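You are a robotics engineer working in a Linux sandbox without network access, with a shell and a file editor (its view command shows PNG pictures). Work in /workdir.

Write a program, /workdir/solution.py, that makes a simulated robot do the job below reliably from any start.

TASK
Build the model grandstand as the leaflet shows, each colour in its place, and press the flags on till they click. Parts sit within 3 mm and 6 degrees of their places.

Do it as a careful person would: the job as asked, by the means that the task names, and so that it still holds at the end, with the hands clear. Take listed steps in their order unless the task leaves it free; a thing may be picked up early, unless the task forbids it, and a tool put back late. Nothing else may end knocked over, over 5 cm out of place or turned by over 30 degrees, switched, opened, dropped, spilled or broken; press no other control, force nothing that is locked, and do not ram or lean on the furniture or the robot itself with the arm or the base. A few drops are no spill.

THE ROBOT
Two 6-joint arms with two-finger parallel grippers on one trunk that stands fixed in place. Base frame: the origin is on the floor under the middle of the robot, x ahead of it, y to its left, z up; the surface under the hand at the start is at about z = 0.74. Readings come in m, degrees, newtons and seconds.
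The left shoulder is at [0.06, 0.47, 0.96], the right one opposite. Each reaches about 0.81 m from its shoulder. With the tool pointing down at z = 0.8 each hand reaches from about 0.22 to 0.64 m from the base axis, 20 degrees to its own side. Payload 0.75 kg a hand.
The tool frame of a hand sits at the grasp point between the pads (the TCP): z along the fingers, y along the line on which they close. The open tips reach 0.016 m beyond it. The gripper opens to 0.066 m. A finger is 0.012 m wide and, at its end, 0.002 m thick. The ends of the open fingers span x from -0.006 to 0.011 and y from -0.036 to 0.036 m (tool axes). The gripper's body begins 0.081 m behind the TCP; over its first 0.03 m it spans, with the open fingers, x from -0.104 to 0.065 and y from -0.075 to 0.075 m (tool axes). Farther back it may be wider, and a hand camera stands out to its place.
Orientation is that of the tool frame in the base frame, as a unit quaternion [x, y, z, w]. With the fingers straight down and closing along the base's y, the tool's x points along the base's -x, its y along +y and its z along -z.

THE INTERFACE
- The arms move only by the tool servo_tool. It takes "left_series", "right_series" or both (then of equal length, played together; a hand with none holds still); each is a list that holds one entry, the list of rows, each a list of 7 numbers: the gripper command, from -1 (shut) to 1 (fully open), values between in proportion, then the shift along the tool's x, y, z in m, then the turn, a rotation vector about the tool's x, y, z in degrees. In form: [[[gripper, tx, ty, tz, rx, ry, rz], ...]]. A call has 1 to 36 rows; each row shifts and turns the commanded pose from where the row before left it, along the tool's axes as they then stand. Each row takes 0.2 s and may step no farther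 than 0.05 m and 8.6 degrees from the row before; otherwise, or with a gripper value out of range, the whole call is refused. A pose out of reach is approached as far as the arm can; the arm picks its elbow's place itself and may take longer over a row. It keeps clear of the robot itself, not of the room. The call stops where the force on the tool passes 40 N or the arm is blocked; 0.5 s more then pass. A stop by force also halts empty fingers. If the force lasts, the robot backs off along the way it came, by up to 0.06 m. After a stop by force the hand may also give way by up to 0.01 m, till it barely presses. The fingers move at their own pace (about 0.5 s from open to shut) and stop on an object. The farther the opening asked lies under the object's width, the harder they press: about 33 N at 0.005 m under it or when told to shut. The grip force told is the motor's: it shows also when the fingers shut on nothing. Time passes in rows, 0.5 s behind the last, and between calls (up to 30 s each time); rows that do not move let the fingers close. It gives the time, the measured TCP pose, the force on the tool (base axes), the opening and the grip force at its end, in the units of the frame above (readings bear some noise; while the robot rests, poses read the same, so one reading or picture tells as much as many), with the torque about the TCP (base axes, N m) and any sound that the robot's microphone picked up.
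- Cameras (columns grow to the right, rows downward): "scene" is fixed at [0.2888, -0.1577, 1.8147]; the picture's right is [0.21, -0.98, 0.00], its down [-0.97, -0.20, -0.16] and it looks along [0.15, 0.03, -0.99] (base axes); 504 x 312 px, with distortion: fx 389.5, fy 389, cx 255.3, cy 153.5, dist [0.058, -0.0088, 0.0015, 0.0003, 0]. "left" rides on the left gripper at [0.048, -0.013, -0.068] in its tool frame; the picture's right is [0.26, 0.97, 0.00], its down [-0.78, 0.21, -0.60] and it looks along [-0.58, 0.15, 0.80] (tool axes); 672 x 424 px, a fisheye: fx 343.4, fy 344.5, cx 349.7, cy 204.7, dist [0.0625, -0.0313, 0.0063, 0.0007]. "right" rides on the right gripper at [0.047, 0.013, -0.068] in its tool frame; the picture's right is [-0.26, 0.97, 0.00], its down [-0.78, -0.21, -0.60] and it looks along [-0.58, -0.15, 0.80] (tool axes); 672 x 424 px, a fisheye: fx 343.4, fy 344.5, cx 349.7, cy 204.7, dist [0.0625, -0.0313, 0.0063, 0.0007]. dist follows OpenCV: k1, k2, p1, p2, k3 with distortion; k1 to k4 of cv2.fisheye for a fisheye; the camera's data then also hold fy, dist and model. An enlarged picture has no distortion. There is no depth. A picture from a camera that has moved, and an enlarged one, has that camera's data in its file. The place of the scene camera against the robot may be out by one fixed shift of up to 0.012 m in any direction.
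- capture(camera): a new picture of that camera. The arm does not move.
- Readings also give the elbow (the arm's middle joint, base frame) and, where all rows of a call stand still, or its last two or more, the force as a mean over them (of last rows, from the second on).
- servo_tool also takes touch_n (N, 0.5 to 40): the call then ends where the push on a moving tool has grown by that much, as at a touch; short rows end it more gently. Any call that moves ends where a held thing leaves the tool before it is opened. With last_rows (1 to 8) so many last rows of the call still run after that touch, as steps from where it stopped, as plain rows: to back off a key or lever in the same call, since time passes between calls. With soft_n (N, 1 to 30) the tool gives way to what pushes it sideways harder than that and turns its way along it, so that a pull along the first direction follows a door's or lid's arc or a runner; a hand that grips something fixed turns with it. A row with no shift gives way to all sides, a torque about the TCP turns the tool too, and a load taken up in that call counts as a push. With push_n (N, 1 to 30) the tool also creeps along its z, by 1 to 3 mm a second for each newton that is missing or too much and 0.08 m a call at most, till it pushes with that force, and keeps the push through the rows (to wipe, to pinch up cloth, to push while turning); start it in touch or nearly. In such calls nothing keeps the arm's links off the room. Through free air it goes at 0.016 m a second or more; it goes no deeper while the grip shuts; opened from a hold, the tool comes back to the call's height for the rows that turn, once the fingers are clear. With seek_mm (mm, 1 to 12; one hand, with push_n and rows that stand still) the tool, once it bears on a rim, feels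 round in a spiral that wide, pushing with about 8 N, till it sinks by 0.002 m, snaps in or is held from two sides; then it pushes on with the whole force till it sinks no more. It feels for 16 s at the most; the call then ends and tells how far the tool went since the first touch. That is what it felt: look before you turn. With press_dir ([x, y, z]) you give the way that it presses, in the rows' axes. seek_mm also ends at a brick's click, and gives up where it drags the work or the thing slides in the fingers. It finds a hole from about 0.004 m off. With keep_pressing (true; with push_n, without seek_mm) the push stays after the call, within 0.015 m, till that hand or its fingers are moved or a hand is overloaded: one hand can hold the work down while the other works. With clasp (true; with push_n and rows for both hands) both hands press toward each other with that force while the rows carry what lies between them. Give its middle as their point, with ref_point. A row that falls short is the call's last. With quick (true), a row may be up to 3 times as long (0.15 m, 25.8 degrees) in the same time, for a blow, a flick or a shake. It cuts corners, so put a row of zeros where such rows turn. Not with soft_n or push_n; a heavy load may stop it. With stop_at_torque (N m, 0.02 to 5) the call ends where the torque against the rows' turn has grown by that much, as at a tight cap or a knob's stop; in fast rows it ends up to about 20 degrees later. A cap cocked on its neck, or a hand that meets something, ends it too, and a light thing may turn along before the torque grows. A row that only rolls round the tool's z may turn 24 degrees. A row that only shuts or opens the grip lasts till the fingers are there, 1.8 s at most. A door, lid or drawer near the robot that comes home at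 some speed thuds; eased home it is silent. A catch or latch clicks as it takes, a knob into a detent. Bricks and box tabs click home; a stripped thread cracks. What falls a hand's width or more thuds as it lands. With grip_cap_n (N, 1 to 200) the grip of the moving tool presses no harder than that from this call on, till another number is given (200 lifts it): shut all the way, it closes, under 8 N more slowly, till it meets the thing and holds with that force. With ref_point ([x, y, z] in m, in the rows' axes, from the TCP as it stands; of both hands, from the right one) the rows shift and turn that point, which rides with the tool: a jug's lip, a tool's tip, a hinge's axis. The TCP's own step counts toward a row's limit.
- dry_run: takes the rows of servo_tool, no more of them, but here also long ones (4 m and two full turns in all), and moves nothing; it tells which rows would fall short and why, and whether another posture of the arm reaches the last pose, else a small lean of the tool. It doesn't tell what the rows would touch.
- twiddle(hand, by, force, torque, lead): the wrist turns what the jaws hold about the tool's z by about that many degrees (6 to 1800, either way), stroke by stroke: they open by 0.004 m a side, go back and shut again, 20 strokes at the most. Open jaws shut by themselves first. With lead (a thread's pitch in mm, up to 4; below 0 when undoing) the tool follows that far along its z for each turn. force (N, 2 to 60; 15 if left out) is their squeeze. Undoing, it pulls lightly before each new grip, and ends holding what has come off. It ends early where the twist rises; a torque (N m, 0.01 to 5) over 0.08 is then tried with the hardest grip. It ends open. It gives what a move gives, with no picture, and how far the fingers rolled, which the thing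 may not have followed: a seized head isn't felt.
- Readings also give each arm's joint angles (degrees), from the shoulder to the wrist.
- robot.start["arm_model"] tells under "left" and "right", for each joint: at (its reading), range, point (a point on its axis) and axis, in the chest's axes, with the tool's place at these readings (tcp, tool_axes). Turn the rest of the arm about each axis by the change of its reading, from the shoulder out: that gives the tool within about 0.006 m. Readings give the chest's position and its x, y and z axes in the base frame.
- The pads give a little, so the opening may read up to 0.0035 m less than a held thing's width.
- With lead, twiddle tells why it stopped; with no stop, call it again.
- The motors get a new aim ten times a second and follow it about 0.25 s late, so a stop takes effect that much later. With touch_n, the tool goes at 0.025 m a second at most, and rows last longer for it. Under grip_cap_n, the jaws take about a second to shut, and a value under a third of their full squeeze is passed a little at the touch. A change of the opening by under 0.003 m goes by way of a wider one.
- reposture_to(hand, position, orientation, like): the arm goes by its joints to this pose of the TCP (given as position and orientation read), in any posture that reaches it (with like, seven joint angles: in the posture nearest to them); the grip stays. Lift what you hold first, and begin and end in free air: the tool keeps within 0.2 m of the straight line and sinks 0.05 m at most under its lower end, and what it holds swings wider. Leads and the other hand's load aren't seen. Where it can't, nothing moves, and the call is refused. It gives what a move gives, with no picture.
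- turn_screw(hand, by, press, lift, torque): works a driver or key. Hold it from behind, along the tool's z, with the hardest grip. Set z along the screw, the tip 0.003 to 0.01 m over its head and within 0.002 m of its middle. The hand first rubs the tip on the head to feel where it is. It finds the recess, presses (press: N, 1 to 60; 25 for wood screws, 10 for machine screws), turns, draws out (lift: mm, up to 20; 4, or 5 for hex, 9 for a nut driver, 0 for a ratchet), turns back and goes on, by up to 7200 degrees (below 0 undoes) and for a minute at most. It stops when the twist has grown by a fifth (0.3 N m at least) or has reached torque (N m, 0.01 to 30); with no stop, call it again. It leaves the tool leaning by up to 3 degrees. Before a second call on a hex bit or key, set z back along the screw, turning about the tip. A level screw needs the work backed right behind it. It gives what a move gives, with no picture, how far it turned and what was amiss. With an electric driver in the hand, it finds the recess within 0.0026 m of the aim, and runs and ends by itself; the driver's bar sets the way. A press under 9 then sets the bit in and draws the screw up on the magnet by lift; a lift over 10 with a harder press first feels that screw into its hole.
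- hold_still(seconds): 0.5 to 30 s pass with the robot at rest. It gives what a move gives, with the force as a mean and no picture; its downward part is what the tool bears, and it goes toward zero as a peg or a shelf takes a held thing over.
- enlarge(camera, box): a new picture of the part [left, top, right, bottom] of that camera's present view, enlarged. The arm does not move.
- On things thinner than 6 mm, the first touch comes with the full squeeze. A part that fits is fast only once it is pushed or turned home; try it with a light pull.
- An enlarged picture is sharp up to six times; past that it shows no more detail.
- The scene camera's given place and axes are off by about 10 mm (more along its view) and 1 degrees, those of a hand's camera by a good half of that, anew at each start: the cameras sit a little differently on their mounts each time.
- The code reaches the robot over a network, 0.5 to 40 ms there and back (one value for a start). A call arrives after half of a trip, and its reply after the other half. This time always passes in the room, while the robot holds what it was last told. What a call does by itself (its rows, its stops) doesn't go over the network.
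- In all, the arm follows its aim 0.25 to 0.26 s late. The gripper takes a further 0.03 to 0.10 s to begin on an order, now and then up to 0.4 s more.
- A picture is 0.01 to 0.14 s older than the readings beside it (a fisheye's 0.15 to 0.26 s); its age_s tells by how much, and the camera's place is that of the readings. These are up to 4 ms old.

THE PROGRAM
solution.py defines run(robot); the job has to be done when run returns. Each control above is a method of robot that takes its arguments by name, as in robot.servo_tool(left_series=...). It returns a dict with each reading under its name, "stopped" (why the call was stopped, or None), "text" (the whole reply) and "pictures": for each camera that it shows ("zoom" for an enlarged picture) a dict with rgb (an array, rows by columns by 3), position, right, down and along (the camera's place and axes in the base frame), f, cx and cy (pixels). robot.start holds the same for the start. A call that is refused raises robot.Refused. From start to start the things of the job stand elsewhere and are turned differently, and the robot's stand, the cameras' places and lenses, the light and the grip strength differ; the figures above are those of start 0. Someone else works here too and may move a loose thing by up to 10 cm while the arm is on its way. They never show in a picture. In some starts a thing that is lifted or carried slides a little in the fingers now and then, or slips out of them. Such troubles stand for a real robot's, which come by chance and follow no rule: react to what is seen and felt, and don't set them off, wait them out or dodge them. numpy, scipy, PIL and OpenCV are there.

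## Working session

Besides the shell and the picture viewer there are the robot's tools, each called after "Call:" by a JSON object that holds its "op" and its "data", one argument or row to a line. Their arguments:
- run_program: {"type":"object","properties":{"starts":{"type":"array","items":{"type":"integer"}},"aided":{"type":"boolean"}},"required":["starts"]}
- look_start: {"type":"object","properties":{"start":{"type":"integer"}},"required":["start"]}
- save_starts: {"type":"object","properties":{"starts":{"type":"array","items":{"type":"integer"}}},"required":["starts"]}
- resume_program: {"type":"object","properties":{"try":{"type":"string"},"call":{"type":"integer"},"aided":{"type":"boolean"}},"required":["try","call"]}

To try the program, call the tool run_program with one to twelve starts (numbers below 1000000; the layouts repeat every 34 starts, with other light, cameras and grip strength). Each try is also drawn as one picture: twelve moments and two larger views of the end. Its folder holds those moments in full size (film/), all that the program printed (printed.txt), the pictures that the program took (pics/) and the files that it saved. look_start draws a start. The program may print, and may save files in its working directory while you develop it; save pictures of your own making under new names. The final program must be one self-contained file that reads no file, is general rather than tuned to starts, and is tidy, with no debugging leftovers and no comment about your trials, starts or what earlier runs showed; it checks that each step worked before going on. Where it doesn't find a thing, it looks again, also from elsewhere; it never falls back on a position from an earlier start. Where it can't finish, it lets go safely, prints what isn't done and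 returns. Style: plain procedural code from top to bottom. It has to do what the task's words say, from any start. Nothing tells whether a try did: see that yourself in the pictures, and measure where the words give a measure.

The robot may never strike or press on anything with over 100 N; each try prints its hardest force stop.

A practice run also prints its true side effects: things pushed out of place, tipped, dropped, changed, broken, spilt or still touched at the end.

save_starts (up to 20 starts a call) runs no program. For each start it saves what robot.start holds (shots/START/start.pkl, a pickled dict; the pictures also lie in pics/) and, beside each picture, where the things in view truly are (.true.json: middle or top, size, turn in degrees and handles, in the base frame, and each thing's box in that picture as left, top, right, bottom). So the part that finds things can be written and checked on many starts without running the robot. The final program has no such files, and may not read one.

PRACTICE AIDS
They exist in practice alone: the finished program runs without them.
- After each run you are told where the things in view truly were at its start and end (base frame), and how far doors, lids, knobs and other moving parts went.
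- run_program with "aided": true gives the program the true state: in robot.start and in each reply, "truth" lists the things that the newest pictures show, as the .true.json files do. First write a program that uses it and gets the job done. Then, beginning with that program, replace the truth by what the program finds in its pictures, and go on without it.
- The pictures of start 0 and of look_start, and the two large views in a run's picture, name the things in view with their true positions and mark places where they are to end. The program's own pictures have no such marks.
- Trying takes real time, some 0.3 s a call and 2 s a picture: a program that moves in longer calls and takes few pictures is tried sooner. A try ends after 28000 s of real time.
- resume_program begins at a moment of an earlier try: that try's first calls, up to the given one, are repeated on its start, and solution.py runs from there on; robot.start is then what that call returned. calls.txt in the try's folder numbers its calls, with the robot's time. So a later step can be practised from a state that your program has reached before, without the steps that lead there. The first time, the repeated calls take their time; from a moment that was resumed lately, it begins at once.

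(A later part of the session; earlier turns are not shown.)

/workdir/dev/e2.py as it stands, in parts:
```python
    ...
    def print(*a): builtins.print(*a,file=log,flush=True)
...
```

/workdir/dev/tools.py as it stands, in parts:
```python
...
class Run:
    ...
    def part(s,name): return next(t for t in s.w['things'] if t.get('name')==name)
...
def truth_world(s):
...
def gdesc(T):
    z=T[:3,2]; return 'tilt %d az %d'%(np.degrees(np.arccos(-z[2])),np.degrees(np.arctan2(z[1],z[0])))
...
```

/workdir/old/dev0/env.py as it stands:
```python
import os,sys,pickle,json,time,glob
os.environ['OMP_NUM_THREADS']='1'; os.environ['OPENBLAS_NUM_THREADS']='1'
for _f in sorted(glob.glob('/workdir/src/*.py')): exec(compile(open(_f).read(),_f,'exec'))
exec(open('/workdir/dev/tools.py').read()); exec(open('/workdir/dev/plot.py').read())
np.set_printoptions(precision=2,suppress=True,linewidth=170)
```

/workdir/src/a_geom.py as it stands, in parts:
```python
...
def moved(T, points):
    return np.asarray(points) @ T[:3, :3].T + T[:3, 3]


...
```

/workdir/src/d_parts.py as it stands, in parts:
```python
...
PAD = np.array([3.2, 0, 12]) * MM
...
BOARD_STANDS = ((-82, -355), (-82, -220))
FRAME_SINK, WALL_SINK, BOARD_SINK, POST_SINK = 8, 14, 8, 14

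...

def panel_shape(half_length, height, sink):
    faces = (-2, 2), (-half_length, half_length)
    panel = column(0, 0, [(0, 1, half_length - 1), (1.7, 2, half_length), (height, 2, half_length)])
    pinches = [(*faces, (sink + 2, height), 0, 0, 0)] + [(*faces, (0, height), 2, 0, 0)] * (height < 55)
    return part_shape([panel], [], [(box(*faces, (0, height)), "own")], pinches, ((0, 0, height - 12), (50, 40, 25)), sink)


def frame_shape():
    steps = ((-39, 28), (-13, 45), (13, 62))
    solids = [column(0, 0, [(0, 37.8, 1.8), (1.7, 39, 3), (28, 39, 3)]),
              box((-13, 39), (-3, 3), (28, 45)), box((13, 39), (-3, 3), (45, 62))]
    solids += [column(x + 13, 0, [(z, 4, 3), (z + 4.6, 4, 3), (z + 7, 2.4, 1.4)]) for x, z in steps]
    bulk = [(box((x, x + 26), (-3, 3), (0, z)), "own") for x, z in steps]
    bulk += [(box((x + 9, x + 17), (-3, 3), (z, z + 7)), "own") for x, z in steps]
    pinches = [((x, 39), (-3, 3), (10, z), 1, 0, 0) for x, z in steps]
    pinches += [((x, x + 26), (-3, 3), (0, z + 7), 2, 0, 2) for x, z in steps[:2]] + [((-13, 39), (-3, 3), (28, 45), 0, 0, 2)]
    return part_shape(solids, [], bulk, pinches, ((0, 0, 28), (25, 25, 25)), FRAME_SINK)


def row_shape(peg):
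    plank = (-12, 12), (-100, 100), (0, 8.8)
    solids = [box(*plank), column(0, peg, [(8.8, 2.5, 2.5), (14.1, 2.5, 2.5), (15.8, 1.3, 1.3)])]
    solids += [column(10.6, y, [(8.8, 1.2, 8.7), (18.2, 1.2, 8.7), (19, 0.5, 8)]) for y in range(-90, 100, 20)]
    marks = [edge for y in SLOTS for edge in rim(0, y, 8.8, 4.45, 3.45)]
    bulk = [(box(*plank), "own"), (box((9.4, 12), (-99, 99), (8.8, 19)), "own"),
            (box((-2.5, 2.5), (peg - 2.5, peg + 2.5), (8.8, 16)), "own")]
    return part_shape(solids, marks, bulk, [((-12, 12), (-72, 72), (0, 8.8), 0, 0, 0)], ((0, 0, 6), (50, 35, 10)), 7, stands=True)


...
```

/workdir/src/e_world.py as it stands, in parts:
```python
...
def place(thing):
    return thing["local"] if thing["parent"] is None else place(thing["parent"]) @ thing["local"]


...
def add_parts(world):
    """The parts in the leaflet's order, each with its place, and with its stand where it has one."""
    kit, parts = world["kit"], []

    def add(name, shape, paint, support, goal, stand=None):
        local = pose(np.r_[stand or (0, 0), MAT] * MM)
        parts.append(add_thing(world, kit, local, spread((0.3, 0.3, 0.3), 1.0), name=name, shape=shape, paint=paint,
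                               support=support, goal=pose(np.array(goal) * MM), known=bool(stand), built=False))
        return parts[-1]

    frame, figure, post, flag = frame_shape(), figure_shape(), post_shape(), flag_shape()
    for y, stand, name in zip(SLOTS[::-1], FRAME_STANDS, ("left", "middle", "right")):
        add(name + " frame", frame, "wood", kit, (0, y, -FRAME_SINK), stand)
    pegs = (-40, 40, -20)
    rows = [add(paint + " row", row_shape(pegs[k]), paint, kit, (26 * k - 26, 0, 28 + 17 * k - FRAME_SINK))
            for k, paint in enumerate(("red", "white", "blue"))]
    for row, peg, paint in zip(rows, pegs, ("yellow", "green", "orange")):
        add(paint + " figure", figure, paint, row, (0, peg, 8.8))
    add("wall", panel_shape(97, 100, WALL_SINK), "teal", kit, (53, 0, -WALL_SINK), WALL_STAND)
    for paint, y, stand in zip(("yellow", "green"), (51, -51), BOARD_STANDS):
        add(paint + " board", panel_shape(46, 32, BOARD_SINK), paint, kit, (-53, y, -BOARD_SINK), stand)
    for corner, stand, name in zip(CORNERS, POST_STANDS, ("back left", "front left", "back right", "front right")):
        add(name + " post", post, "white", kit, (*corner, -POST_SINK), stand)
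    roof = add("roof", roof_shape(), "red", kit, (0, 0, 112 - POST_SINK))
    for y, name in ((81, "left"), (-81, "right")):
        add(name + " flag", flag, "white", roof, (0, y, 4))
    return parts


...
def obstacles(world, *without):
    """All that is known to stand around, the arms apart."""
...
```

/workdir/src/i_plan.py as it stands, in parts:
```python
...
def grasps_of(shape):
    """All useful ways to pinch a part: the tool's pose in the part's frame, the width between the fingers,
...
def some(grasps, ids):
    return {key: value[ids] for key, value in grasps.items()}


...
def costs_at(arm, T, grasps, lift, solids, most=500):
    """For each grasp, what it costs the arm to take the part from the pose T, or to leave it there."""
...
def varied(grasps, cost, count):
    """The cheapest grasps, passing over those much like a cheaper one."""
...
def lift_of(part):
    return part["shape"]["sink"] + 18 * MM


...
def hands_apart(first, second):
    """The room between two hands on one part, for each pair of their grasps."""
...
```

```bash
cd /workdir && cat dev/z_log.py dev/tools.py dev/v.py dev/x2.py dev/env.py; cat /tmp/a.py
```

```text
# ======== development logging
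import pickle, time, traceback, os
np.set_printoptions(precision=2, suppress=True, linewidth=200)
DEV = dict(calls=0, obs=[], moves=[], out=None, t=0.0, world=None, t0=time.process_time())


def log(*a):
    print('%4d %6.1f' % (DEV['calls'], DEV['t']), *a, file=DEV['out'], flush=True)


def tw(T):
    return twist_of(T) * np.r_[[1000] * 3, [57.3] * 3]


class Spy:
    def __init__(self, robot):
        self.robot, self.start = robot, robot.start
        self.Refused = robot.Refused

    def __getattr__(self, name):
        def call(**k):
            r = getattr(self.robot, name)(**k)
            DEV['calls'] += 1
            DEV['t'] = r.get('t', DEV['t']) or DEV['t']
            for p in (r.get('pictures') or {}).values():
                p['index'] = DEV['calls']
            if name == 'servo_tool':
                n = [x for x in k if x.endswith('series')][0][:-7]
                DEV['moves'].append((DEV['calls'], n, len(k[n + '_series'][0]), r[n + '_position'], r[n + '_ft_force'], r[n + '_width'], r['text']))
                words = [l for l in r['text'].split('\n') if not l.startswith(('left_', 'right_', 't:', 'chest'))]
                if r['stopped'] or any(w in r['text'] for w in ('sound', 'short', 'click', 'thud')):
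                    log('REPLY', n, r['stopped'], ' | '.join(words)[:300])
            return r
        return call


def state(world, full=False):
    keys = ('local', 'known', 'built', 'errors', 'trim', 'grip', 'width', 'joints', 'reading', 'command', 'white', 'gain', 'holding')
    idx = lambda t: None if t is None else [t is o for o in world['things']].index(True)
    out = [dict({k: t[k] for k in keys if k in t and (full or k != 'gain')}, parent=idx(t['parent']), **({'held': idx(t['held'])} if 'held' in t else {})) for t in world['things']]
    return out, world['cov'].astype(np.float64 if full else np.float32) if full else None


def restore(world, st):
    for t, s in zip(world['things'], st[0]):
        t.update(s)
        for k in ('parent', 'held'):
            if k in s:
                t[k] = None if s[k] is None else world['things'][s[k]]
    if st[1] is not None:
        world['cov'] = st[1].astype(float)


def wrap(name, after=None, before=None):
    f = globals()[name]

    def g(*a, **k):
        if before: before(*a, **k)
        r = f(*a, **k)
        if after: after(r, *a, **k)
        return r
    globals()[name] = g


def _match(r, world, thing, pic, around=None):
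    d = tw(inv(place(thing)) @ r['pose'])
    log('  fit', pic.get('index'), 'LR'[pic['camera'] is world['arms'][1]['camera']], thing['name'], 'score %.2f n %d strain %.1f' % (r['score'], r['count'], r['strain']), 'd', d, 'sd', np.sqrt(np.diag(r['cov'])) * np.r_[[1000] * 3, [57.3] * 3])
    DEV['obs'].append(dict(index=pic.get('index'), arm=int(pic['camera'] is world['arms'][1]['camera']), thing=thing['name'], pose=r['pose'], prior=r['prior'], score=r['score'], state=state(world)))


def _pic(r, world, arm, *a, **k):
    DEV['obs'].append(dict(index=r.get('index'), arm=int(arm is world['arms'][1]), thing=None, state=state(world, DEV.get('full'))))


def _pin(r, world, pic, part, spot, reach):
    log('pin', pic['index'], part['name'], r, np.round(spot * 1000), tw(part['local']) if r else '')
    DEV['obs'].append(dict(index=pic['index'], pin=part['name'], spot=spot, ok=r, thing=None, state=state(world)))


wrap('match', _match)
wrap('take_picture', _pic)
wrap('pin_down', _pin)
wrap('make_world', lambda r, robot: DEV.update(world=r))
wrap('observe_fingers', lambda r, world, arm, pic: log('fingers', arm['name'], r, arm['camera']['local'][:3, 3] * 1000))
_run = globals().get('run')


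def finish():
    pickle.dump((DEV['obs'], DEV['moves'], state(DEV['world'], True), {k: v for k, v in DEV['start'].items()}), open('data.pkl', 'wb'))
    log('cpu %.0f' % (time.process_time() - DEV['t0']))


def run(robot):
    DEV['out'] = open('log.txt', 'w')
    DEV['start'] = {k: ({c: {a: b for a, b in p.items()} for c, p in v.items()} if k == 'pictures' else v) for k, v in robot.start.items()}
    try:
        globals().get('experiment', _run)(Spy(robot))
    except Exception:
        print(traceback.format_exc()[-600:])
        log(traceback.format_exc())
    finish()


def _step(r, world, part):
    g = r['grasp']
    z = (place(part) @ g['G'])[:3, 2]
    log('PLAN', part['name'], r['arm']['name'], '%.1f' % r['cost'], 'pad', moved(g['G'], PAD) * 1000, 'w %.1f' % (g['width'] * 1000), 'tilt %d az %d' % (np.degrees(np.arccos(-z[2])), np.degrees(np.arctan2(z[1], z[0]))), 'goal' if 'goal' in r else ('AIR' if r['taker'] else 'REST', tw(r['spot'])))


def _off(r, part, goal):
    log('   off', part['name'], 'min', r.min(0) * 1000, 'max', r.max(0) * 1000, 'tw', tw(inv(goal) @ inv(place(part['support'])) @ place(part)))


def _drive(r, world, arm, Ts, free=True):
    log('   drive', arm['name'][0], len(Ts), 'free' if free else 'CONTACT', 'miss', (place(arm['hand'])[:3, 3] - Ts[-1][:3, 3]) * 1000, '%.2f' % norm(turn_of(inv(Ts[-1]) @ place(arm['hand']))), 'F', np.array(r[arm['name'] + '_ft_force']), 'w %.1f' % (arm['width'] * 1000))


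def snap(world, part):
    DEV['obs'].append(dict(index=DEV['calls'], step=part['name'], thing=None, pin=None, state=state(world, True), grasps=[a.get('grasp') for a in world['arms']]))
    log('STEP', part['name'])


wrap('plan', _step)
wrap('off_goal', _off)
wrap('drive', _drive)
wrap('next_step', None, snap)
wrap('set_fingers', lambda r, world, arm, width: log('   fingers', arm['name'][0], '%.1f -> %.1f' % (width * 1000, arm['width'] * 1000)))
wrap('shows_paint', lambda r, world, pic, part: r or log('   NO PAINT', part['name']))
wrap('recover', None, lambda world: log('TROUBLE', traceback.format_exc().splitlines()[-1]))
sys.path.insert(0,'/workdir')
from montage import montage
def loadpic(run,idx,start=None):
    d=glob.glob('/workdir/runs/%03d_start%s'%(run,'*' if start is None else start))[0]
    f=glob.glob(d+'/pics/%03d_*.json'%idx)[0]
    c=json.load(open(f)); c={k:(np.array(v) if isinstance(v,list) else v) for k,v in c.items()}
    c['rgb']=cv2.imread(f[:-4]+'png')[:,:,::-1].copy(); return c
def save(img,out='/tmp/m.png'): cv2.imwrite(out,np.ascontiguousarray(img[:,:,::-1]))
def tile(ims,cols,out='/tmp/m.png',scale=1.0,labels=None): montage([np.ascontiguousarray(i[:,:,::-1]) for i in ims],cols,out,scale,labels)
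def draw(img,view,model,T,col=(255,0,255),sc=1,most=1500):
    ids,c=visible_edges(view,model,T,most)
    if len(ids):
        for u,v in outline(view,model,T,ids,c)['uv']: cv2.circle(img,(int(((u+.5)*sc-.5)*16),int(((v+.5)*sc-.5)*16)),10,col,-1,cv2.LINE_AA,4)
    return img
def big(pic,sc=1,gam=1):
    im=cv2.resize(pic['rgb'],None,fx=sc,fy=sc,interpolation=cv2.INTER_CUBIC)
    return im if gam==1 else (255*(im/255.)**gam).astype(np.uint8)
def rundata(run,start='*'): return pickle.load(open(glob.glob('/workdir/runs/%03d_start%s'%(run,start))[0]+'/data.pkl','rb'))
def tw(T): return twist_of(T)*np.r_[[1000]*3,[57.3]*3]
def truth(s):
    out={}
    for f in glob.glob('/workdir/shots/%d/pics/*.true.json'%s):
        for t in json.load(open(f))['things']: out[(t['name'],tuple(t['centre']))]=t
    return list(out.values())
def true_kit(s):
    fr=max([t['centre'] for t in truth(s) if 'frame' in t['name']],key=lambda c:c[1]); return pose([fr[0]-0.075,fr[1]+0.18,0.7637])
def fake_world(s):
    return make_world(types.SimpleNamespace(start=pickle.load(open('/workdir/shots/%d/start.pkl'%s,'rb'))))
def _restore(world, st):
    for t, s in zip(world['things'], st[0]):
        t.update(s)
        for k in ('parent', 'held'):
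            if k in s: t[k] = None if s[k] is None else world['things'][s[k]]
    if st[1] is not None: world['cov'] = block_diag(st[1].astype(float),np.zeros((len(world['cov'])-len(st[1]),)*2))
class Run:
    def __init__(s,run,start):
        s.run,s.start=run,start; s.obs,s.moves,s.final,st=rundata(run,start)
        s.w=make_world(types.SimpleNamespace(start=st)); s.taken={o['index']:o for o in s.obs if o.get('thing') is None and 'pin' not in o}
        _restore(s.w,s.final)
        files=sorted(int(os.path.basename(f).split('_')[0]) for f in glob.glob('/workdir/runs/%03d_start%s/pics/*.png'%(run,start)))
        files=[f for f in files if f>0]; s.file=dict(zip(sorted(s.taken)[::-1],files[::-1]))
    def part(s,name): return next(t for t in s.w['things'] if t.get('name')==name)
    def pic(s,i,restore=True):
        o=s.taken[i]
        if restore: _restore(s.w,o['state'])
        return dict(loadpic(s.run,s.file[i],s.start),camera=s.w['arms'][o['arm']]['camera'],index=i)
    def at(s,o): _restore(s.w,o['state'])
def truth_world(s):
    w=fake_world(s); K=true_kit(s); w['kit'].update(local=K,known=True); P=w['parts']
    for a in w['arms']: a['joints']=joints_for(a,home(a))[0]; locate(a)
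    T=truth(s); 
    def setp(p,t):
        z=t['centre'][2]-K[2,3]; R=pose(turn=(0,0,t['yaw']+90))
        if t.get('tilt',0)>60: R=R@pose(turn=(0,90,0))
        p.update(known=True,local=pose(np.array(t['centre'])-K[:3,3])@R@pose(-p['shape']['middle']))
        low=moved(p['local'],p['shape']['corners'])[:,2].min(); p['local'][2,3]+=ground(w,p['local'][:3,3])-low
    tr=[]
    for f in glob.glob('/workdir/shots/%d/pics/*.true.json'%s):
        l=json.load(open(f))['things']
        if len([t for t in l if 'row' in t['name']])>len([t for t in tr if 'row' in t['name']]) : tr=l
    for p,t in zip(P[3:6],[t for t in tr if 'row' in t['name']]): setp(p,t)
    for p,t in zip(P[6:9],[t for t in T if 'figure' in t['name']]): setp(p,t)
    r=[t for t in T if 'grandstand roof' in t['name']]
    if r: setp(P[16],r[0])
    else: P[16].update(known=True,local=pose((0.058,0.28,MAT*MM)))
    if glob.glob('/workdir/runs/015_start%d'%s):
        R=Run(15,s)
        for k in (17,18):
            if R.w['parts'][k]['known']: P[k].update(known=True,local=R.w['parts'][k]['local'])
    w['leaflet']['local']=pose((0,{15:-0.05,16:0.06,1:-0.08}.get(s,0),0))@w['leaflet']['local']
    return w
def gdesc(T):
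    z=T[:3,2]; return 'tilt %d az %d'%(np.degrees(np.arccos(-z[2])),np.degrees(np.arctan2(z[1],z[0])))
def pdesc(w,p,pl):
    g=pl['grasp']; s='%s %.1f pad %s %s'%(pl['arm']['name'][0].upper(),pl['cost'],np.round(moved(g['G'],PAD)*1000).astype(int).tolist(),gdesc(place(p)@g['G']))
    if 'goal' in pl: return s+' > '+gdesc(place(p['support'])@pl['goal']@g['G'])
    return s+(' AIR ' if pl['taker'] else ' REST ')+str(np.round(tw(pl['spot'])).astype(int).tolist())
exec(open('/workdir/dev/env.py').read())
# usage: run start idx[:thing,thing] ...
R=Run(int(sys.argv[1]),int(sys.argv[2])); ims=[]
for a in sys.argv[3:]:
    i=int(a.split(':')[0]); pic=R.pic(i); w=R.w
    later=[o for o in R.obs if o.get('index') is not None and o['index']>i]
    fits=[o for o in R.obs if o.get('index')==i and o.get('thing')]
    im=big(pic,1).copy(); plain=a.endswith('p')
    if not a.endswith(':'):
        for o in {o['thing']:o for o in fits}.values():
            R.at(o); t=R.part(o['thing']); draw(im,view_of(w,pic,t),t['shape'],o['pose'],(255,0,255) if t is not w['kit'] else (0,255,255),most=500)
        R.pic(i); arm=pic['camera']['parent']['parent']
        draw(im,(pic,place(pic['camera']),[]),finger_tips(arm['width']),place(arm['hand']),(0,255,0))
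    if im.shape[0]!=672: im=np.vstack([im,np.zeros((672-im.shape[0],672,3),np.uint8)])
    cv2.putText(im,str(i),(5,20),0,0.7,(255,255,0),2); ims.append(im)
n=len(ims)
tile(ims,min(n,2 if n<=4 else 3),scale=1.0 if n<=2 else 0.8 if n<=4 else 0.66)
def experiment(robot):
    DEV['full']=True
    world=make_world(robot)
    get_bearings(world)
    survey(world,world['parts'])
    print('missing',[p['name'] for p in world['parts'] if not p['known']],DEV['calls'])
    for k in (0,1,2,9,11,15):
        p=world['parts'][k]
        for _ in range(4):
            try: next_step(world,p)
            except RuntimeError as e:
                print(e); recover(world)
                if 'sit right' in str(e): break
            if p['built']: break
        if any(a['held'] for a in world['arms']): break
    for a in world['arms']: go_home(world,a)
import os,sys,pickle,json,time,glob,types
os.environ['OMP_NUM_THREADS']='1'; os.environ['OPENBLAS_NUM_THREADS']='1'
for _f in sorted(glob.glob('/workdir/src/*.py')): exec(compile(open(_f).read(),_f,'exec'))
exec(open('/workdir/dev/tools.py').read())
np.set_printoptions(precision=2,suppress=True,linewidth=170)
exec(open('/workdir/dev/env.py').read())
W0=fake_world(0)
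for p in W0['parts']: grasps_of(p['shape'])
for s in map(int,sys.argv[1:]):
    w=truth_world(s); t0=time.time(); print('start',s,true_kit(s)[:2,3])
    for p,p0 in zip(w['parts'],W0['parts']):
        p['shape']=p0['shape']
        if p['known']:
            t=time.time()
            try: pl=plan(w,p); print('  %-17s'%p['name'],pdesc(w,p,pl),'%.1fs'%(time.time()-t))
            except RuntimeError as e: print('  %-17s FAIL'%p['name'],np.round(tw(p['local'])))
        p.update(parent=p['support'],local=p['goal'],known=True,built=True)
```

View /workdir/start0/pics/000_scene.png

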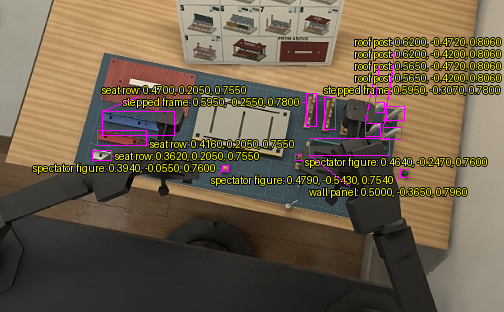

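```bash
cd /workdir && sed -n '/STEP/,$p' runs/020_start3/log.txt | grep -v 'fit\|fingers' | cut -c1-150 | sed -n 1,75p
```

```text
  44   72.0 STEP left frame
  44   72.0 PLAN left frame right 2.2 pad [-5.   0.  40.5] w 6.0 tilt 15 az 0 goal
  45   77.8    drive l 10 free miss [-1.24 -1.53  2.13] 0.53 F [ 6.2 -3.2  3.6] w 66.0
  47   85.3    drive r 28 free miss [1.72 2.39 2.82] 0.29 F [-6.  -3.5  2.4] w 14.3
  49   86.8    drive r 2 free miss [0.59 0.4  1.58] 0.36 F [2.1 0.8 3.2] w 14.3
  50   89.0    drive r 6 free miss [-1.27 -0.16  0.85] 0.23 F [-8.6 -3.3  3.4] w 14.3
  52   90.3    drive r 1 free miss [ 0.2  -0.09  0.32] 0.22 F [-8.4 -5.2  2.8] w 14.3
  54   93.3    drive r 6 CONTACT miss [-0.94 -0.22 -1.16] 0.26 F [ 1.6  0.7 -5.9] w 5.3
  55   93.3 STEP left frame
  55   93.3 PLAN left frame right 0.9 pad [-4.63 -0.01 40.99] w 6.0 tilt 15 az 0 goal
  56   97.4    drive r 15 free miss [ 0.48 -0.19  1.22] 0.59 F [-11.8 -16.5   0. ] w 5.3
  57  102.5    drive l 19 free miss [ 0.73  1.53 -1.31] 0.45 F [-8.6  4.5  4.3] w 66.0
  59  102.5    off left frame min [ 0.86  0.58 28.65] max [ 0.88  0.88 28.72] tw [ 0.87  0.73 28.68 -0.08 -0.05 -0.22]
  60  104.6    drive r 4 free miss [-0.21 -0.28 -3.31] 0.39 F [ -6.6 -10.1   0.6] w 5.3
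  61  105.7    drive r 1 free miss [1.32 1.18 2.86] 0.50 F [-11.6 -16.7   0.7] w 5.3
  62  106.8    drive r 1 free miss [-0.88 -0.62 -1.35] 0.51 F [ -9.1 -14.1   0.6] w 5.3
  63  108.0    drive r 1 free miss [-0.58 -0.04 -0.91] 0.07 F [15.3 20.6 -3.9] w 5.3
  64  109.1    drive r 1 free miss [-1.48 -0.75 -4.43] 0.22 F [ 7.7  9.6 -0.3] w 5.3
  65  110.2    drive r 1 free miss [ 0.23 -1.47  1.55] 0.27 F [-3.7 -6.   1.3] w 5.3
  67  110.2    off left frame min [-0.19 -1.67 13.77] max [-0.18 -1.51 13.89] tw [-0.18 -1.59 13.83 -0.07  0.08 -0.12]
  68  111.7    drive r 1 free miss [0.7  0.1  2.65] 0.22 F [-11.4 -16.   -0.4] w 5.3
  69  112.8    drive r 1 free miss [ 0.51 -0.61  3.93] 0.28 F [-3.6 -4.2 -3.5] w 5.3
  70  113.9    drive r 1 free miss [-0.31  0.88  4.14] 0.10 F [11.6 16.1 -1.6] w 5.3
  71  115.1    drive r 1 free miss [-0.38 -1.53 -3.21] 0.31 F [ 9.7 12.6 -1.2] w 5.3
  72  116.2    drive r 1 free miss [-0.29 -0.84 -1.3 ] 0.17 F [-2.5 -3.1  0.2] w 5.3
  74  116.2    off left frame min [-0.   -1.08 10.8 ] max [ 0.   -1.01 10.86] tw [ 0.   -1.04 10.83 -0.23 -0.02  0.05]
  75  117.6    drive r 1 free miss [-0.21  0.74  1.84] 0.17 F [-6.7 -8.9 -1.2] w 5.3
  76  118.7    drive r 1 free miss [-1.51 -0.87 -2.9 ] 0.26 F [-0.3  0.1 -4.1] w 5.3
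  77  119.9    drive r 1 free miss [-0.61 -0.97 -1.41] 0.32 F [-4.6 -7.1  0.1] w 5.3
  78  121.0    drive r 1 free miss [-0.31 -0.57 -0.02] 0.27 F [-1.5 -2.4  1. ] w 5.3
  79  122.3    drive r 1 free miss [-0.22  0.12 -0.9 ] 0.19 F [ 6.8  8.9 -4.6] w 5.3
  81  122.3    off left frame min [ 0.04  0.2  11.16] max [ 0.07  0.53 11.36] tw [ 0.05  0.37 11.26  0.09 -0.13  0.24]
  82  124.2    drive r 3 CONTACT miss [-0.07 -0.26  1.29] 0.22 F [ -6.4 -10.1   1.8] w 5.3
  84  124.2    off left frame min [-0.07 -0.32  5.06] max [-0.05 -0.11  5.32] tw [-0.06 -0.22  5.19 -0.09 -0.18 -0.15]
  85  126.0    drive r 3 CONTACT miss [0.28 0.28 2.77] 0.38 F [-1.3 -1.7  3.1] w 5.3
  87  126.0    off left frame min [0.35 0.34 1.15] max [0.36 0.46 1.41] tw [ 0.36  0.4   1.28  0.08 -0.19 -0.08]
  88  127.6    drive r 2 CONTACT miss [0.09 0.23 2.35] 0.28 F [1.5 3.3 2.5] w 5.3
  90  127.6    off left frame min [ 0.34  0.29 -0.8 ] max [ 0.35  0.44 -0.55] tw [ 0.35  0.37 -0.67 -0.04 -0.18 -0.11]
  92  130.6    drive r 4 free miss [ 0.86 -0.26 -0.72] 0.14 F [13.2 17.4 -4.1] w 14.3
  94  130.6    off left frame min [-0.26 -0.03 -3.97] max [-0.25  0.1  -3.9 ] tw [-0.26  0.04 -3.94 -0.21  0.03 -0.09]
  94  130.6 TROUBLE RuntimeError: the left frame doesn't sit right
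  94  130.6 STEP middle frame
  94  130.6 PLAN middle frame right 0.7 pad [-5.  0. 37.] w 6.0 tilt 0 az -5 goal
  95  136.5    drive l 19 free miss [0.7  0.58 2.17] 0.42 F [ 6.6 -1.9  1. ] w 66.0
  97  145.2    drive r 36 free miss [ 0.48  1.41 -1.  ] 0.10 F [10.   3.4 -2.6] w 14.3
  99  146.7    drive r 2 free miss [-0.2  -0.92  1.07] 0.40 F [-0.2  0.1  3.2] w 14.3
 100  149.1    drive r 7 free miss [-0.64 -0.97  0.99] 0.25 F [-1.6 -1.2  3.8] w 14.3
 102  150.4    drive r 1 free miss [ 0.05 -0.26  0.41] 0.25 F [-11.3  -4.8   1.8] w 14.3
 104  153.4    drive r 6 CONTACT miss [ 0.14  0.24 -1.29] 0.16 F [ 1.   1.1 -6. ] w 5.1
 105  153.4 STEP middle frame
 105  153.4 PLAN middle frame right 0.3 pad [-5.31  0.04 36.92] w 6.0 tilt 0 az -95 goal
 106  157.3    drive r 14 free miss [-0.81  0.9   0.07] 0.27 F [-12.7 -12.5   0. ] w 5.1
 107  161.9    drive l 17 free miss [ 1.24  1.44 -2.28] 0.28 F [-7.9  4.8  3.5] w 66.0
 109  161.9    off middle frame min [-1.08  1.39 26.34] max [-1.05  1.79 26.48] tw [-1.07  1.59 26.41  0.04  0.1   0.29]
 110  163.8    drive r 3 free miss [ 1.27 -0.45  0.9 ] 0.53 F [0.7 2.2 2.7] w 5.1
 111  165.0    drive r 1 free miss [-0.92  0.25 -0.82] 0.34 F [-11.4 -12.1   1.4] w 5.1
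 112  166.1    drive r 1 free miss [-0.2  -0.16 -1.2 ] 0.22 F [15.1 15.2 -3.4] w 5.1
 114  166.1    off middle frame min [-0.28 -0.5  10.58] max [-0.27 -0.45 10.79] tw [-0.27 -0.47 10.69 -0.03  0.16  0.04]
 115  167.9    drive r 3 CONTACT miss [0.38 0.16 1.41] 0.14 F [-0.8 -1.5  2.5] w 5.1
 117  167.9    off middle frame min [0.32 0.29 5.43] max [0.32 0.35 5.47] tw [ 0.32  0.32  5.45 -0.15  0.02  0.04]
 118  169.7    drive r 3 CONTACT miss [0.58 0.34 1.47] 0.24 F [0.8 2.4 3.4] w 5.1
 120  169.7    off middle frame min [0.31 0.32 0.08] max [0.31 0.38 0.16] tw [ 0.31  0.35  0.12 -0.03  0.06  0.05]
 122  173.1    drive r 6 free miss [-0.3   0.36 -1.04] 0.25 F [ 2.8  2.2 -5. ] w 14.1
 124  173.1    off middle frame min [ 0.33  0.19 -3.98] max [ 0.34  0.28 -3.88] tw [ 0.33  0.23 -3.93  0.05 -0.07  0.07]
 124  173.1 TROUBLE RuntimeError: the middle frame doesn't sit right
 124  173.1 STEP right frame
 124  173.1 PLAN right frame right 2.1 pad [21.  0. 49.] w 6.0 tilt 0 az -7 goal
 125  178.1    drive l 17 free miss [ 1.14 -0.86  2.75] 0.31 F [ 6.7 -2.6  2.7] w 66.0
 126  182.1    drive r 15 free miss [-0.62  0.22  0.83] 0.29 F [16.6  3.2 -2.4] w 14.1
 128  183.6    drive r 2 free miss [-0.64  1.11  1.44] 0.36 F [1.7 1.7 2.2] w 14.1
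 129  185.9    drive r 7 free miss [-0.22 -0.68  0.79] 0.44 F [0.4 0.6 3.5] w 14.1
 131  187.2    drive r 1 free miss [-0.39  0.73 -0.48] 0.08 F [-12.9  -2.4   1.3] w 14.1
 133  190.3    drive r 6 CONTACT miss [-0.53  0.45 -2.19] 0.35 F [ 1.8  0.7 -6.3] w 5.1
 134  190.3 STEP right frame
 134  190.3 PLAN right frame right 0.1 pad [20.71 -0.12 48.7 ] w 6.0 tilt 0 az -164 goal
```

```bash
cd /workdir && sed -n '/STEP wall/,$p' runs/020_start1/log.txt | grep -v 'fit\|fingers' | cut -c1-130 | sed -n 9,62p; cat dev/x3.py
```

```text
 210  258.6    drive r 7 CONTACT miss [-0.94  0.35 -0.03] 0.36 F [-0.4 -0.2 -7.1] w 2.9
 211  258.6 STEP wall
 211  258.6 PLAN wall right 0.2 pad [-0.01  0.57 91.61] w 4.0 tilt 15 az 91 goal
 212  265.0    drive r 25 free miss [-1.6  -0.78 -1.03] 0.50 F [-12.2 -10.9  -0.8] w 2.9
 213  270.8    drive l 23 free miss [ 0.92  1.91 -0.53] 0.32 F [-11.6   6.8   3.2] w 66.0
 215  270.8    off wall min [-2.11 -2.16 28.11] max [-1.43 -2.07 33.41] tw [-1.77 -2.12 30.76 -1.55  0.56  0.19]
 216  272.9    drive r 4 free miss [-0.15  1.22  1.54] 0.31 F [1.8 2.1 4. ] w 2.9
 217  274.0    drive r 1 free miss [-1.01 -0.81 -1.99] 0.17 F [-11.7  -9.   -0.9] w 2.9
 218  275.1    drive r 1 free miss [-0.82 -0.5  -0.99] 0.15 F [-12.2  -8.9  -1.4] w 2.9
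 219  276.2    drive r 1 free miss [-0.73  0.   -0.29] 0.15 F [-11.9  -9.8  -1.3] w 2.9
 220  277.3    drive r 1 free miss [-0.24  0.21  0.91] 0.15 F [-7.9 -5.8 -3.5] w 2.9
 222  277.3    off wall min [-0.42  0.06 18.16] max [-0.28  0.06 18.55] tw [-0.35  0.06 18.36 -0.11  0.04  0.04]
 223  279.2    drive r 3 CONTACT miss [0.25 0.23 1.9 ] 0.17 F [1.4 1.5 3.6] w 2.9
 225  279.2    off wall min [ 0.18  0.79 11.89] max [ 0.33  0.79 12.46] tw [ 0.26  0.79 12.17  0.17  0.11 -0.04]
 226  281.0    drive r 3 CONTACT miss [-0.45 -0.71 -2.36] 0.35 F [ 1.1  0.2 -6.9] w 2.9
 227  282.1    drive r 1 free miss [-0.25 -0.51 -0.46] 0.35 F [ 1.6  1.1 -4.7] w 2.9
 228  283.2    drive r 1 free miss [ 0.15 -0.12 -0.03] 0.23 F [10.   7.2 -2.7] w 2.9
 230  283.2    off wall min [-0.18 -0.02 17.74] max [ 0.07 -0.01 17.98] tw [-0.05 -0.02 17.86  0.07  0.02 -0.07]
 231  285.1    drive r 3 CONTACT miss [0.99 1.01 3.47] 0.29 F [ 0.5 -0.4  6.8] w 2.9
 233  285.1    off wall min [ 1.52  1.15 13.26] max [ 1.55  1.15 13.71] tw [ 1.54  1.15 13.48 -0.12 -0.39  0.01]
 234  286.7    drive r 2 CONTACT miss [-0.07  0.5  -0.11] 0.25 F [ 6.6  3.8 -5. ] w 2.9
 235  287.8    drive r 1 free miss [0.72 0.59 0.91] 0.27 F [13.   9.3 -2.8] w 2.9
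 236  288.9    drive r 1 free miss [-0.67 -0.51 -0.61] 0.26 F [10.2  8.1  0.6] w 2.9
 237  290.0    drive r 1 free miss [-1.17  0.08 -0.41] 0.26 F [-6.7 -5.1  0.5] w 2.9
 238  291.2    drive r 1 free miss [1.01 1.   2.83] 0.32 F [-8.2 -6.6 -2.6] w 2.9
 239  292.3    drive r 1 free miss [1.01 1.   1.12] 0.21 F [-0.1 -0.6  0.7] w 2.9
 241  292.3    off wall min [ 1.14  2.19 18.69] max [ 1.15  2.19 19.25] tw [ 1.15  2.19 18.97  0.16 -0.19  0.01]
 242  293.7    drive r 1 free miss [-0.31  0.11 -1.07] 0.10 F [11.9 10.1 -3.2] w 2.9
 244  293.7    off wall min [-0.71  0.64 16.98] max [-0.61  0.64 17.12] tw [-0.66  0.64 17.05 -0.04  0.07  0.03]
 245  295.5    drive r 3 CONTACT miss [ 0.48 -0.01  2.39] 0.36 F [1.7 1.3 4. ] w 2.9
 247  295.5    off wall min [ 0.21  0.89 12.34] max [ 0.74  0.9  12.64] tw [ 0.47  0.89 12.49  0.09 -0.13 -0.16]
 248  297.3    drive r 3 CONTACT miss [-0.2  -0.78 -0.93] 0.22 F [ 4.5  3.1 -6. ] w 2.9
 249  298.4    drive r 1 free miss [-0.11 -0.68  0.38] 0.21 F [-4.8 -3.9  1.2] w 2.9
 250  299.5    drive r 1 free miss [-0.1  -0.38 -0.95] 0.36 F [-13.2 -10.8  -1.1] w 2.9
 251  300.6    drive r 1 free miss [ 0.5  -0.19 -0.1 ] 0.32 F [15.7 13.3 -1.3] w 2.9
 252  301.8    drive r 1 free miss [-0.5  -0.38 -0.22] 0.14 F [-12.  -10.1  -1.3] w 2.9
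 253  302.9    drive r 1 free miss [-0.01  0.12 -0.52] 0.09 F [-12.8  -9.6  -1.7] w 2.9
 255  302.9    off wall min [-0.18 -0.01 17.4 ] max [-0.15 -0.01 17.71] tw [-0.16 -0.01 17.55 -0.09 -0.11  0.01]
 256  304.7    drive r 3 CONTACT miss [0.67 0.97 2.99] 0.41 F [3.5 1.8 4.6] w 2.9
 258  304.7    off wall min [ 0.26  2.21 12.37] max [ 0.94  2.23 13.46] tw [ 0.6   2.22 12.92  0.32 -0.11 -0.2 ]
 259  306.5    drive r 3 CONTACT miss [-1.49  0.28 -1.44] 0.17 F [ 0.9  1.8 -6.3] w 2.9
 260  307.6    drive r 1 free miss [-0.3  -0.2   0.35] 0.24 F [-12.2  -9.1  -1.2] w 2.9
 261  308.7    drive r 1 free miss [ 0.6   0.2  -1.33] 0.22 F [10.   8.1  0. ] w 2.9
 262  309.8    drive r 1 free miss [ 0.11  0.19 -0.03] 0.07 F [ 8.4  7.7 -4.5] w 2.9
 264  309.8    off wall min [ 2.19  0.34 17.94] max [ 2.29  0.34 18.27] tw [ 2.24  0.34 18.11  0.09 -0.12  0.03]
 265  311.6    drive r 3 CONTACT miss [-0.62  0.96  3.72] 0.48 F [-4.  -2.7  4.9] w 2.9
 267  311.6    off wall min [ 1.27  1.26 13.41] max [ 2.13  1.28 13.73] tw [ 1.7   1.27 13.57 -0.09 -0.35  0.25]
 268  313.4    drive r 3 free miss [-1.44  0.07 -1.41] 0.30 F [ 2.6  2.  -5.9] w 2.9
 268  313.4 TROUBLE RuntimeError: the wall doesn't go in
 268  313.4 STEP wall
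 268  313.4 PLAN wall right 0.2 pad [-0.01  0.03 91.92] w 4.0 tilt 15 az 91 goal
 269  319.0    drive l 23 free miss [-0.42 -2.29  1.63] 0.36 F [ 6.4 -3.3  1.8] w 66.0
 270  320.4    drive r 2 free miss [1.27 0.46 1.36] 0.51 F [-8.4 -6.3 -0.8] w 2.9
 271  325.2    drive l 18 free miss [ 1.05  2.1  -4.24] 1.01 F [-5.9  7.3  1. ] w 66.0
def experiment(robot):
    world=make_world(robot); world['kit']['known']=False
    arm=world['arms'][1]; L={}
    travel(world,world['arms'][0],home(world['arms'][0]))
    T=aimed((0.06+0.565,-0.47,0.97),0,0)
    travel(world,arm,T)
    def rad(q): return norm(forward(arm,q)[2]-arm['shoulder'])*1000
    def go(tag,Cs,still=0):
        r=send(world,arm,Cs,still); C=Cs[-1]
        L.setdefault(tag,[]).append((rad(joints_for(arm,C)[0]),rad(np.delete(r['right_joint angles'],2)),r['right_ft_force'][0]))
    C=arm['command']
    for k in range(40): C=pose((-1e-4,0,0))@C; go('in 0.1',[C])
    for k in range(20): C=pose((0.0003,0,0))@C; go('out 0.3',[C])
    for k in range(20): C=pose((0,0,-1e-3))@C; go('down 1',[C])
    for k in range(15): C=pose((0,0,-4e-3))@C; go('down 4',[C])
    for k in range(15): C=pose((0,0,4e-3))@C; go('up 4, +0.02',[C,pose((0,0,2e-5))@C,C,pose((0,0,2e-5))@C])
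    for k in range(20): C=C@pose(turn=(0,0,1)); go('spin 1',[C])
    for k,v in L.items():
        v=np.array(v); log(k,'cmd %.1f'%v[0,0]); log(' '.join('%.1f'%x for x in v[:,1]-v[:,0])); log('F',' '.join('%.0f'%x for x in v[:,2]))
```

```bash
cd /workdir && sed -n '220,224p' runs/020_start1/calls.txt | cut -c1-400; python - <<'E'
import pickle
obs,moves,final,st=pickle.load(open('/workdir/runs/020_start1/data.pkl','rb'))
print(moves[150])
E
```

```text
220 277.3 s servo_tool
221 277.4 s enlarge
222 277.5 s enlarge
223 279.2 s servo_tool
224 279.2 s enlarge
(276, 'right', 3, [0.4734, -0.0836, 0.8705], [-3.9, -2.2, -2.6], 0.0029, "t: 329.5\nleft_position: [0.3771, 0.0331, 0.929]\nleft_orientation: [0.396, 0.879, -0.134, 0.231]\nleft_ft_force: [-4.4, 4.9, 0.9]\nleft_mean force: [-4.24, 6.0, 1.07]\nleft_ft_torque: [0.21, 0.07, 0.01]\nleft_width: 0.066\nleft_gripper_force: 0.0\nleft_joint angles: [54.0, 20.7, 0.0, 92.7, 0.2, 35.7, 5.4]\nleft_elbow: [0.1549, 0.3391, 1.2199]\nright_position: [0.4734, -0.0836, 0.8705]\nright_orientation: [0.726, 0.676, 0.079, -0.099]\nright_ft_force: [-3.9, -2.2, -2.6]\nright_mean force: [-4.31, -3.35, -2.24]\nright_ft_torque: [-0.02, -0.18, -0.04]\nright_width: 0.0029\nright_gripper_force: 32.7\nright_joint angles: [38.9, 42.3, 0.0, 62.7, 13.0, 67.1, 128.5]\nright_elbow: [0.2521, -0.3158, 1.1421]\nright joints allow a turn about the tool's z of: [40.0, -300.0]\nchest position: [0.0002, 0.0001, 0.9603]\nchest axes: [[1.0, 0.0, 0.0], [0.0, 1.0, 0.0], [0.0, 0.0, 1.0]]")
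```

```bash
cd /workdir && python - <<'E'
import re
p='src/d_parts.py'; s=open(p).read()
s=s.replace("FRAME_SINK, WALL_SINK, BOARD_SINK, POST_SINK = 8, 14, 8, 14","SINK = 12")
s=s.replace("def panel_shape(half_length, height, sink):","def panel_shape(half_length, height):")
s=s.replace("(*faces, (sink + 2, height), 0, 0, 0)","(*faces, (SINK + 2, height), 0, 0, 0)")
s=s.replace("((0, 0, height - 12), (50, 40, 25)), sink)","((0, 0, height - 12), (50, 40, 25)), SINK)")
s=s.replace("(-3, 3), (10, z), 1, 0, 0)","(-3, 3), (SINK + 2, z), 1, 0, 0)")
s=s.replace("FRAME_SINK","SINK").replace("POST_SINK","SINK")
s=s.replace("[((-12, 12), (-72, 72), (0, 8.8), 0, 0, 0)], ((0, 0, 6), (50, 35, 10))","[((-12, 12), (-72, 72), (1, 12), 0, 0, 0)], ((0, 0, 5.5), (50, 35, 3))")
open(p,'w').write(s)
p='src/e_world.py'; s=open(p).read()
s=s.replace("panel_shape(97, 100, WALL_SINK)","panel_shape(97, 100)").replace("panel_shape(46, 32, BOARD_SINK)","panel_shape(46, 32)")
s=re.sub(r"(FRAME|WALL|BOARD|POST)_SINK","SINK",s)
open(p,'w').write(s)
E
cat > /tmp/b.py <<'E'
exec(open('/workdir/dev/env.py').read())
w=truth_world(14); part=w['parts'][0]
grasps, solids, lift = grasps_of(part["shape"]), obstacles(w, part), lift_of(part)
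print(len(grasps['G']))
L,R=w['arms']
c1=grasps['cost']+costs_at(R,place(part),grasps,lift,solids,1500)
c2=grasps['cost']+costs_at(L,place(w['kit'])@part['goal'],grasps,lift,solids,1500)
c3=grasps['cost']+costs_at(R,place(w['kit'])@part['goal'],grasps,lift,solids,1500)
for c in (c1,c2,c3):
    ids=np.flatnonzero(np.isfinite(c)); G=grasps['G'][ids]
    import collections
    d=collections.defaultdict(list)
    for i in ids:
        g=grasps['G'][i]; d[(int(round(np.degrees(np.arctan2(g[0,2],-g[2,2])))),int(np.sign(g[1,1]+1e-6)),round(grasps['width'][i]*1000))].append(c[i])
    print(len(ids),{k:(len(v),round(float(min(v)),1)) for k,v in sorted(d.items())})
f=some(dict(grasps,cost=c1),varied(grasps,c1,200)); s=some(dict(grasps,cost=c2),varied(grasps,c2,200))
t=time.time(); room=hands_apart(f,s); print(room.shape,time.time()-t,(room>0.002).sum(),room.max())
for i,j in zip(*np.nonzero(room>0.002)): print(i,j,room[i,j].round(4),moved(f['G'][i],PAD)*1000,gdesc(f['G'][i]),moved(s['G'][j],PAD)*1000,gdesc(s['G'][j]),f['cost'][i].round(1),s['cost'][j].round(1))
E
python /tmp/b.py | head -30 | cut -c1-400
```

```text
5464
213 {(0, -1, 6): (36, 1.2), (0, 1, 6): (19, 1.5), (0, 1, 52): (3, 5.3), (15, -1, 6): (24, 1.4), (15, 1, 6): (87, 0.8), (30, 1, 6): (44, 2.2)}
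683 {(0, -1, 6): (9, 3.4), (0, 1, 52): (6, 4.8), (15, -1, 6): (67, 0.6), (15, 1, 6): (55, 0.7), (30, -1, 6): (106, 0.4), (30, 1, 6): (106, 0.5), (45, -1, 6): (106, 0.5), (45, 1, 6): (106, 0.5), (60, -1, 6): (15, 2.8), (60, 1, 6): (88, 0.7), (75, 1, 6): (19, 2.3)}
0 {}
(16, 52) 0.3479890823364258 0 -0.004676622492008254
```

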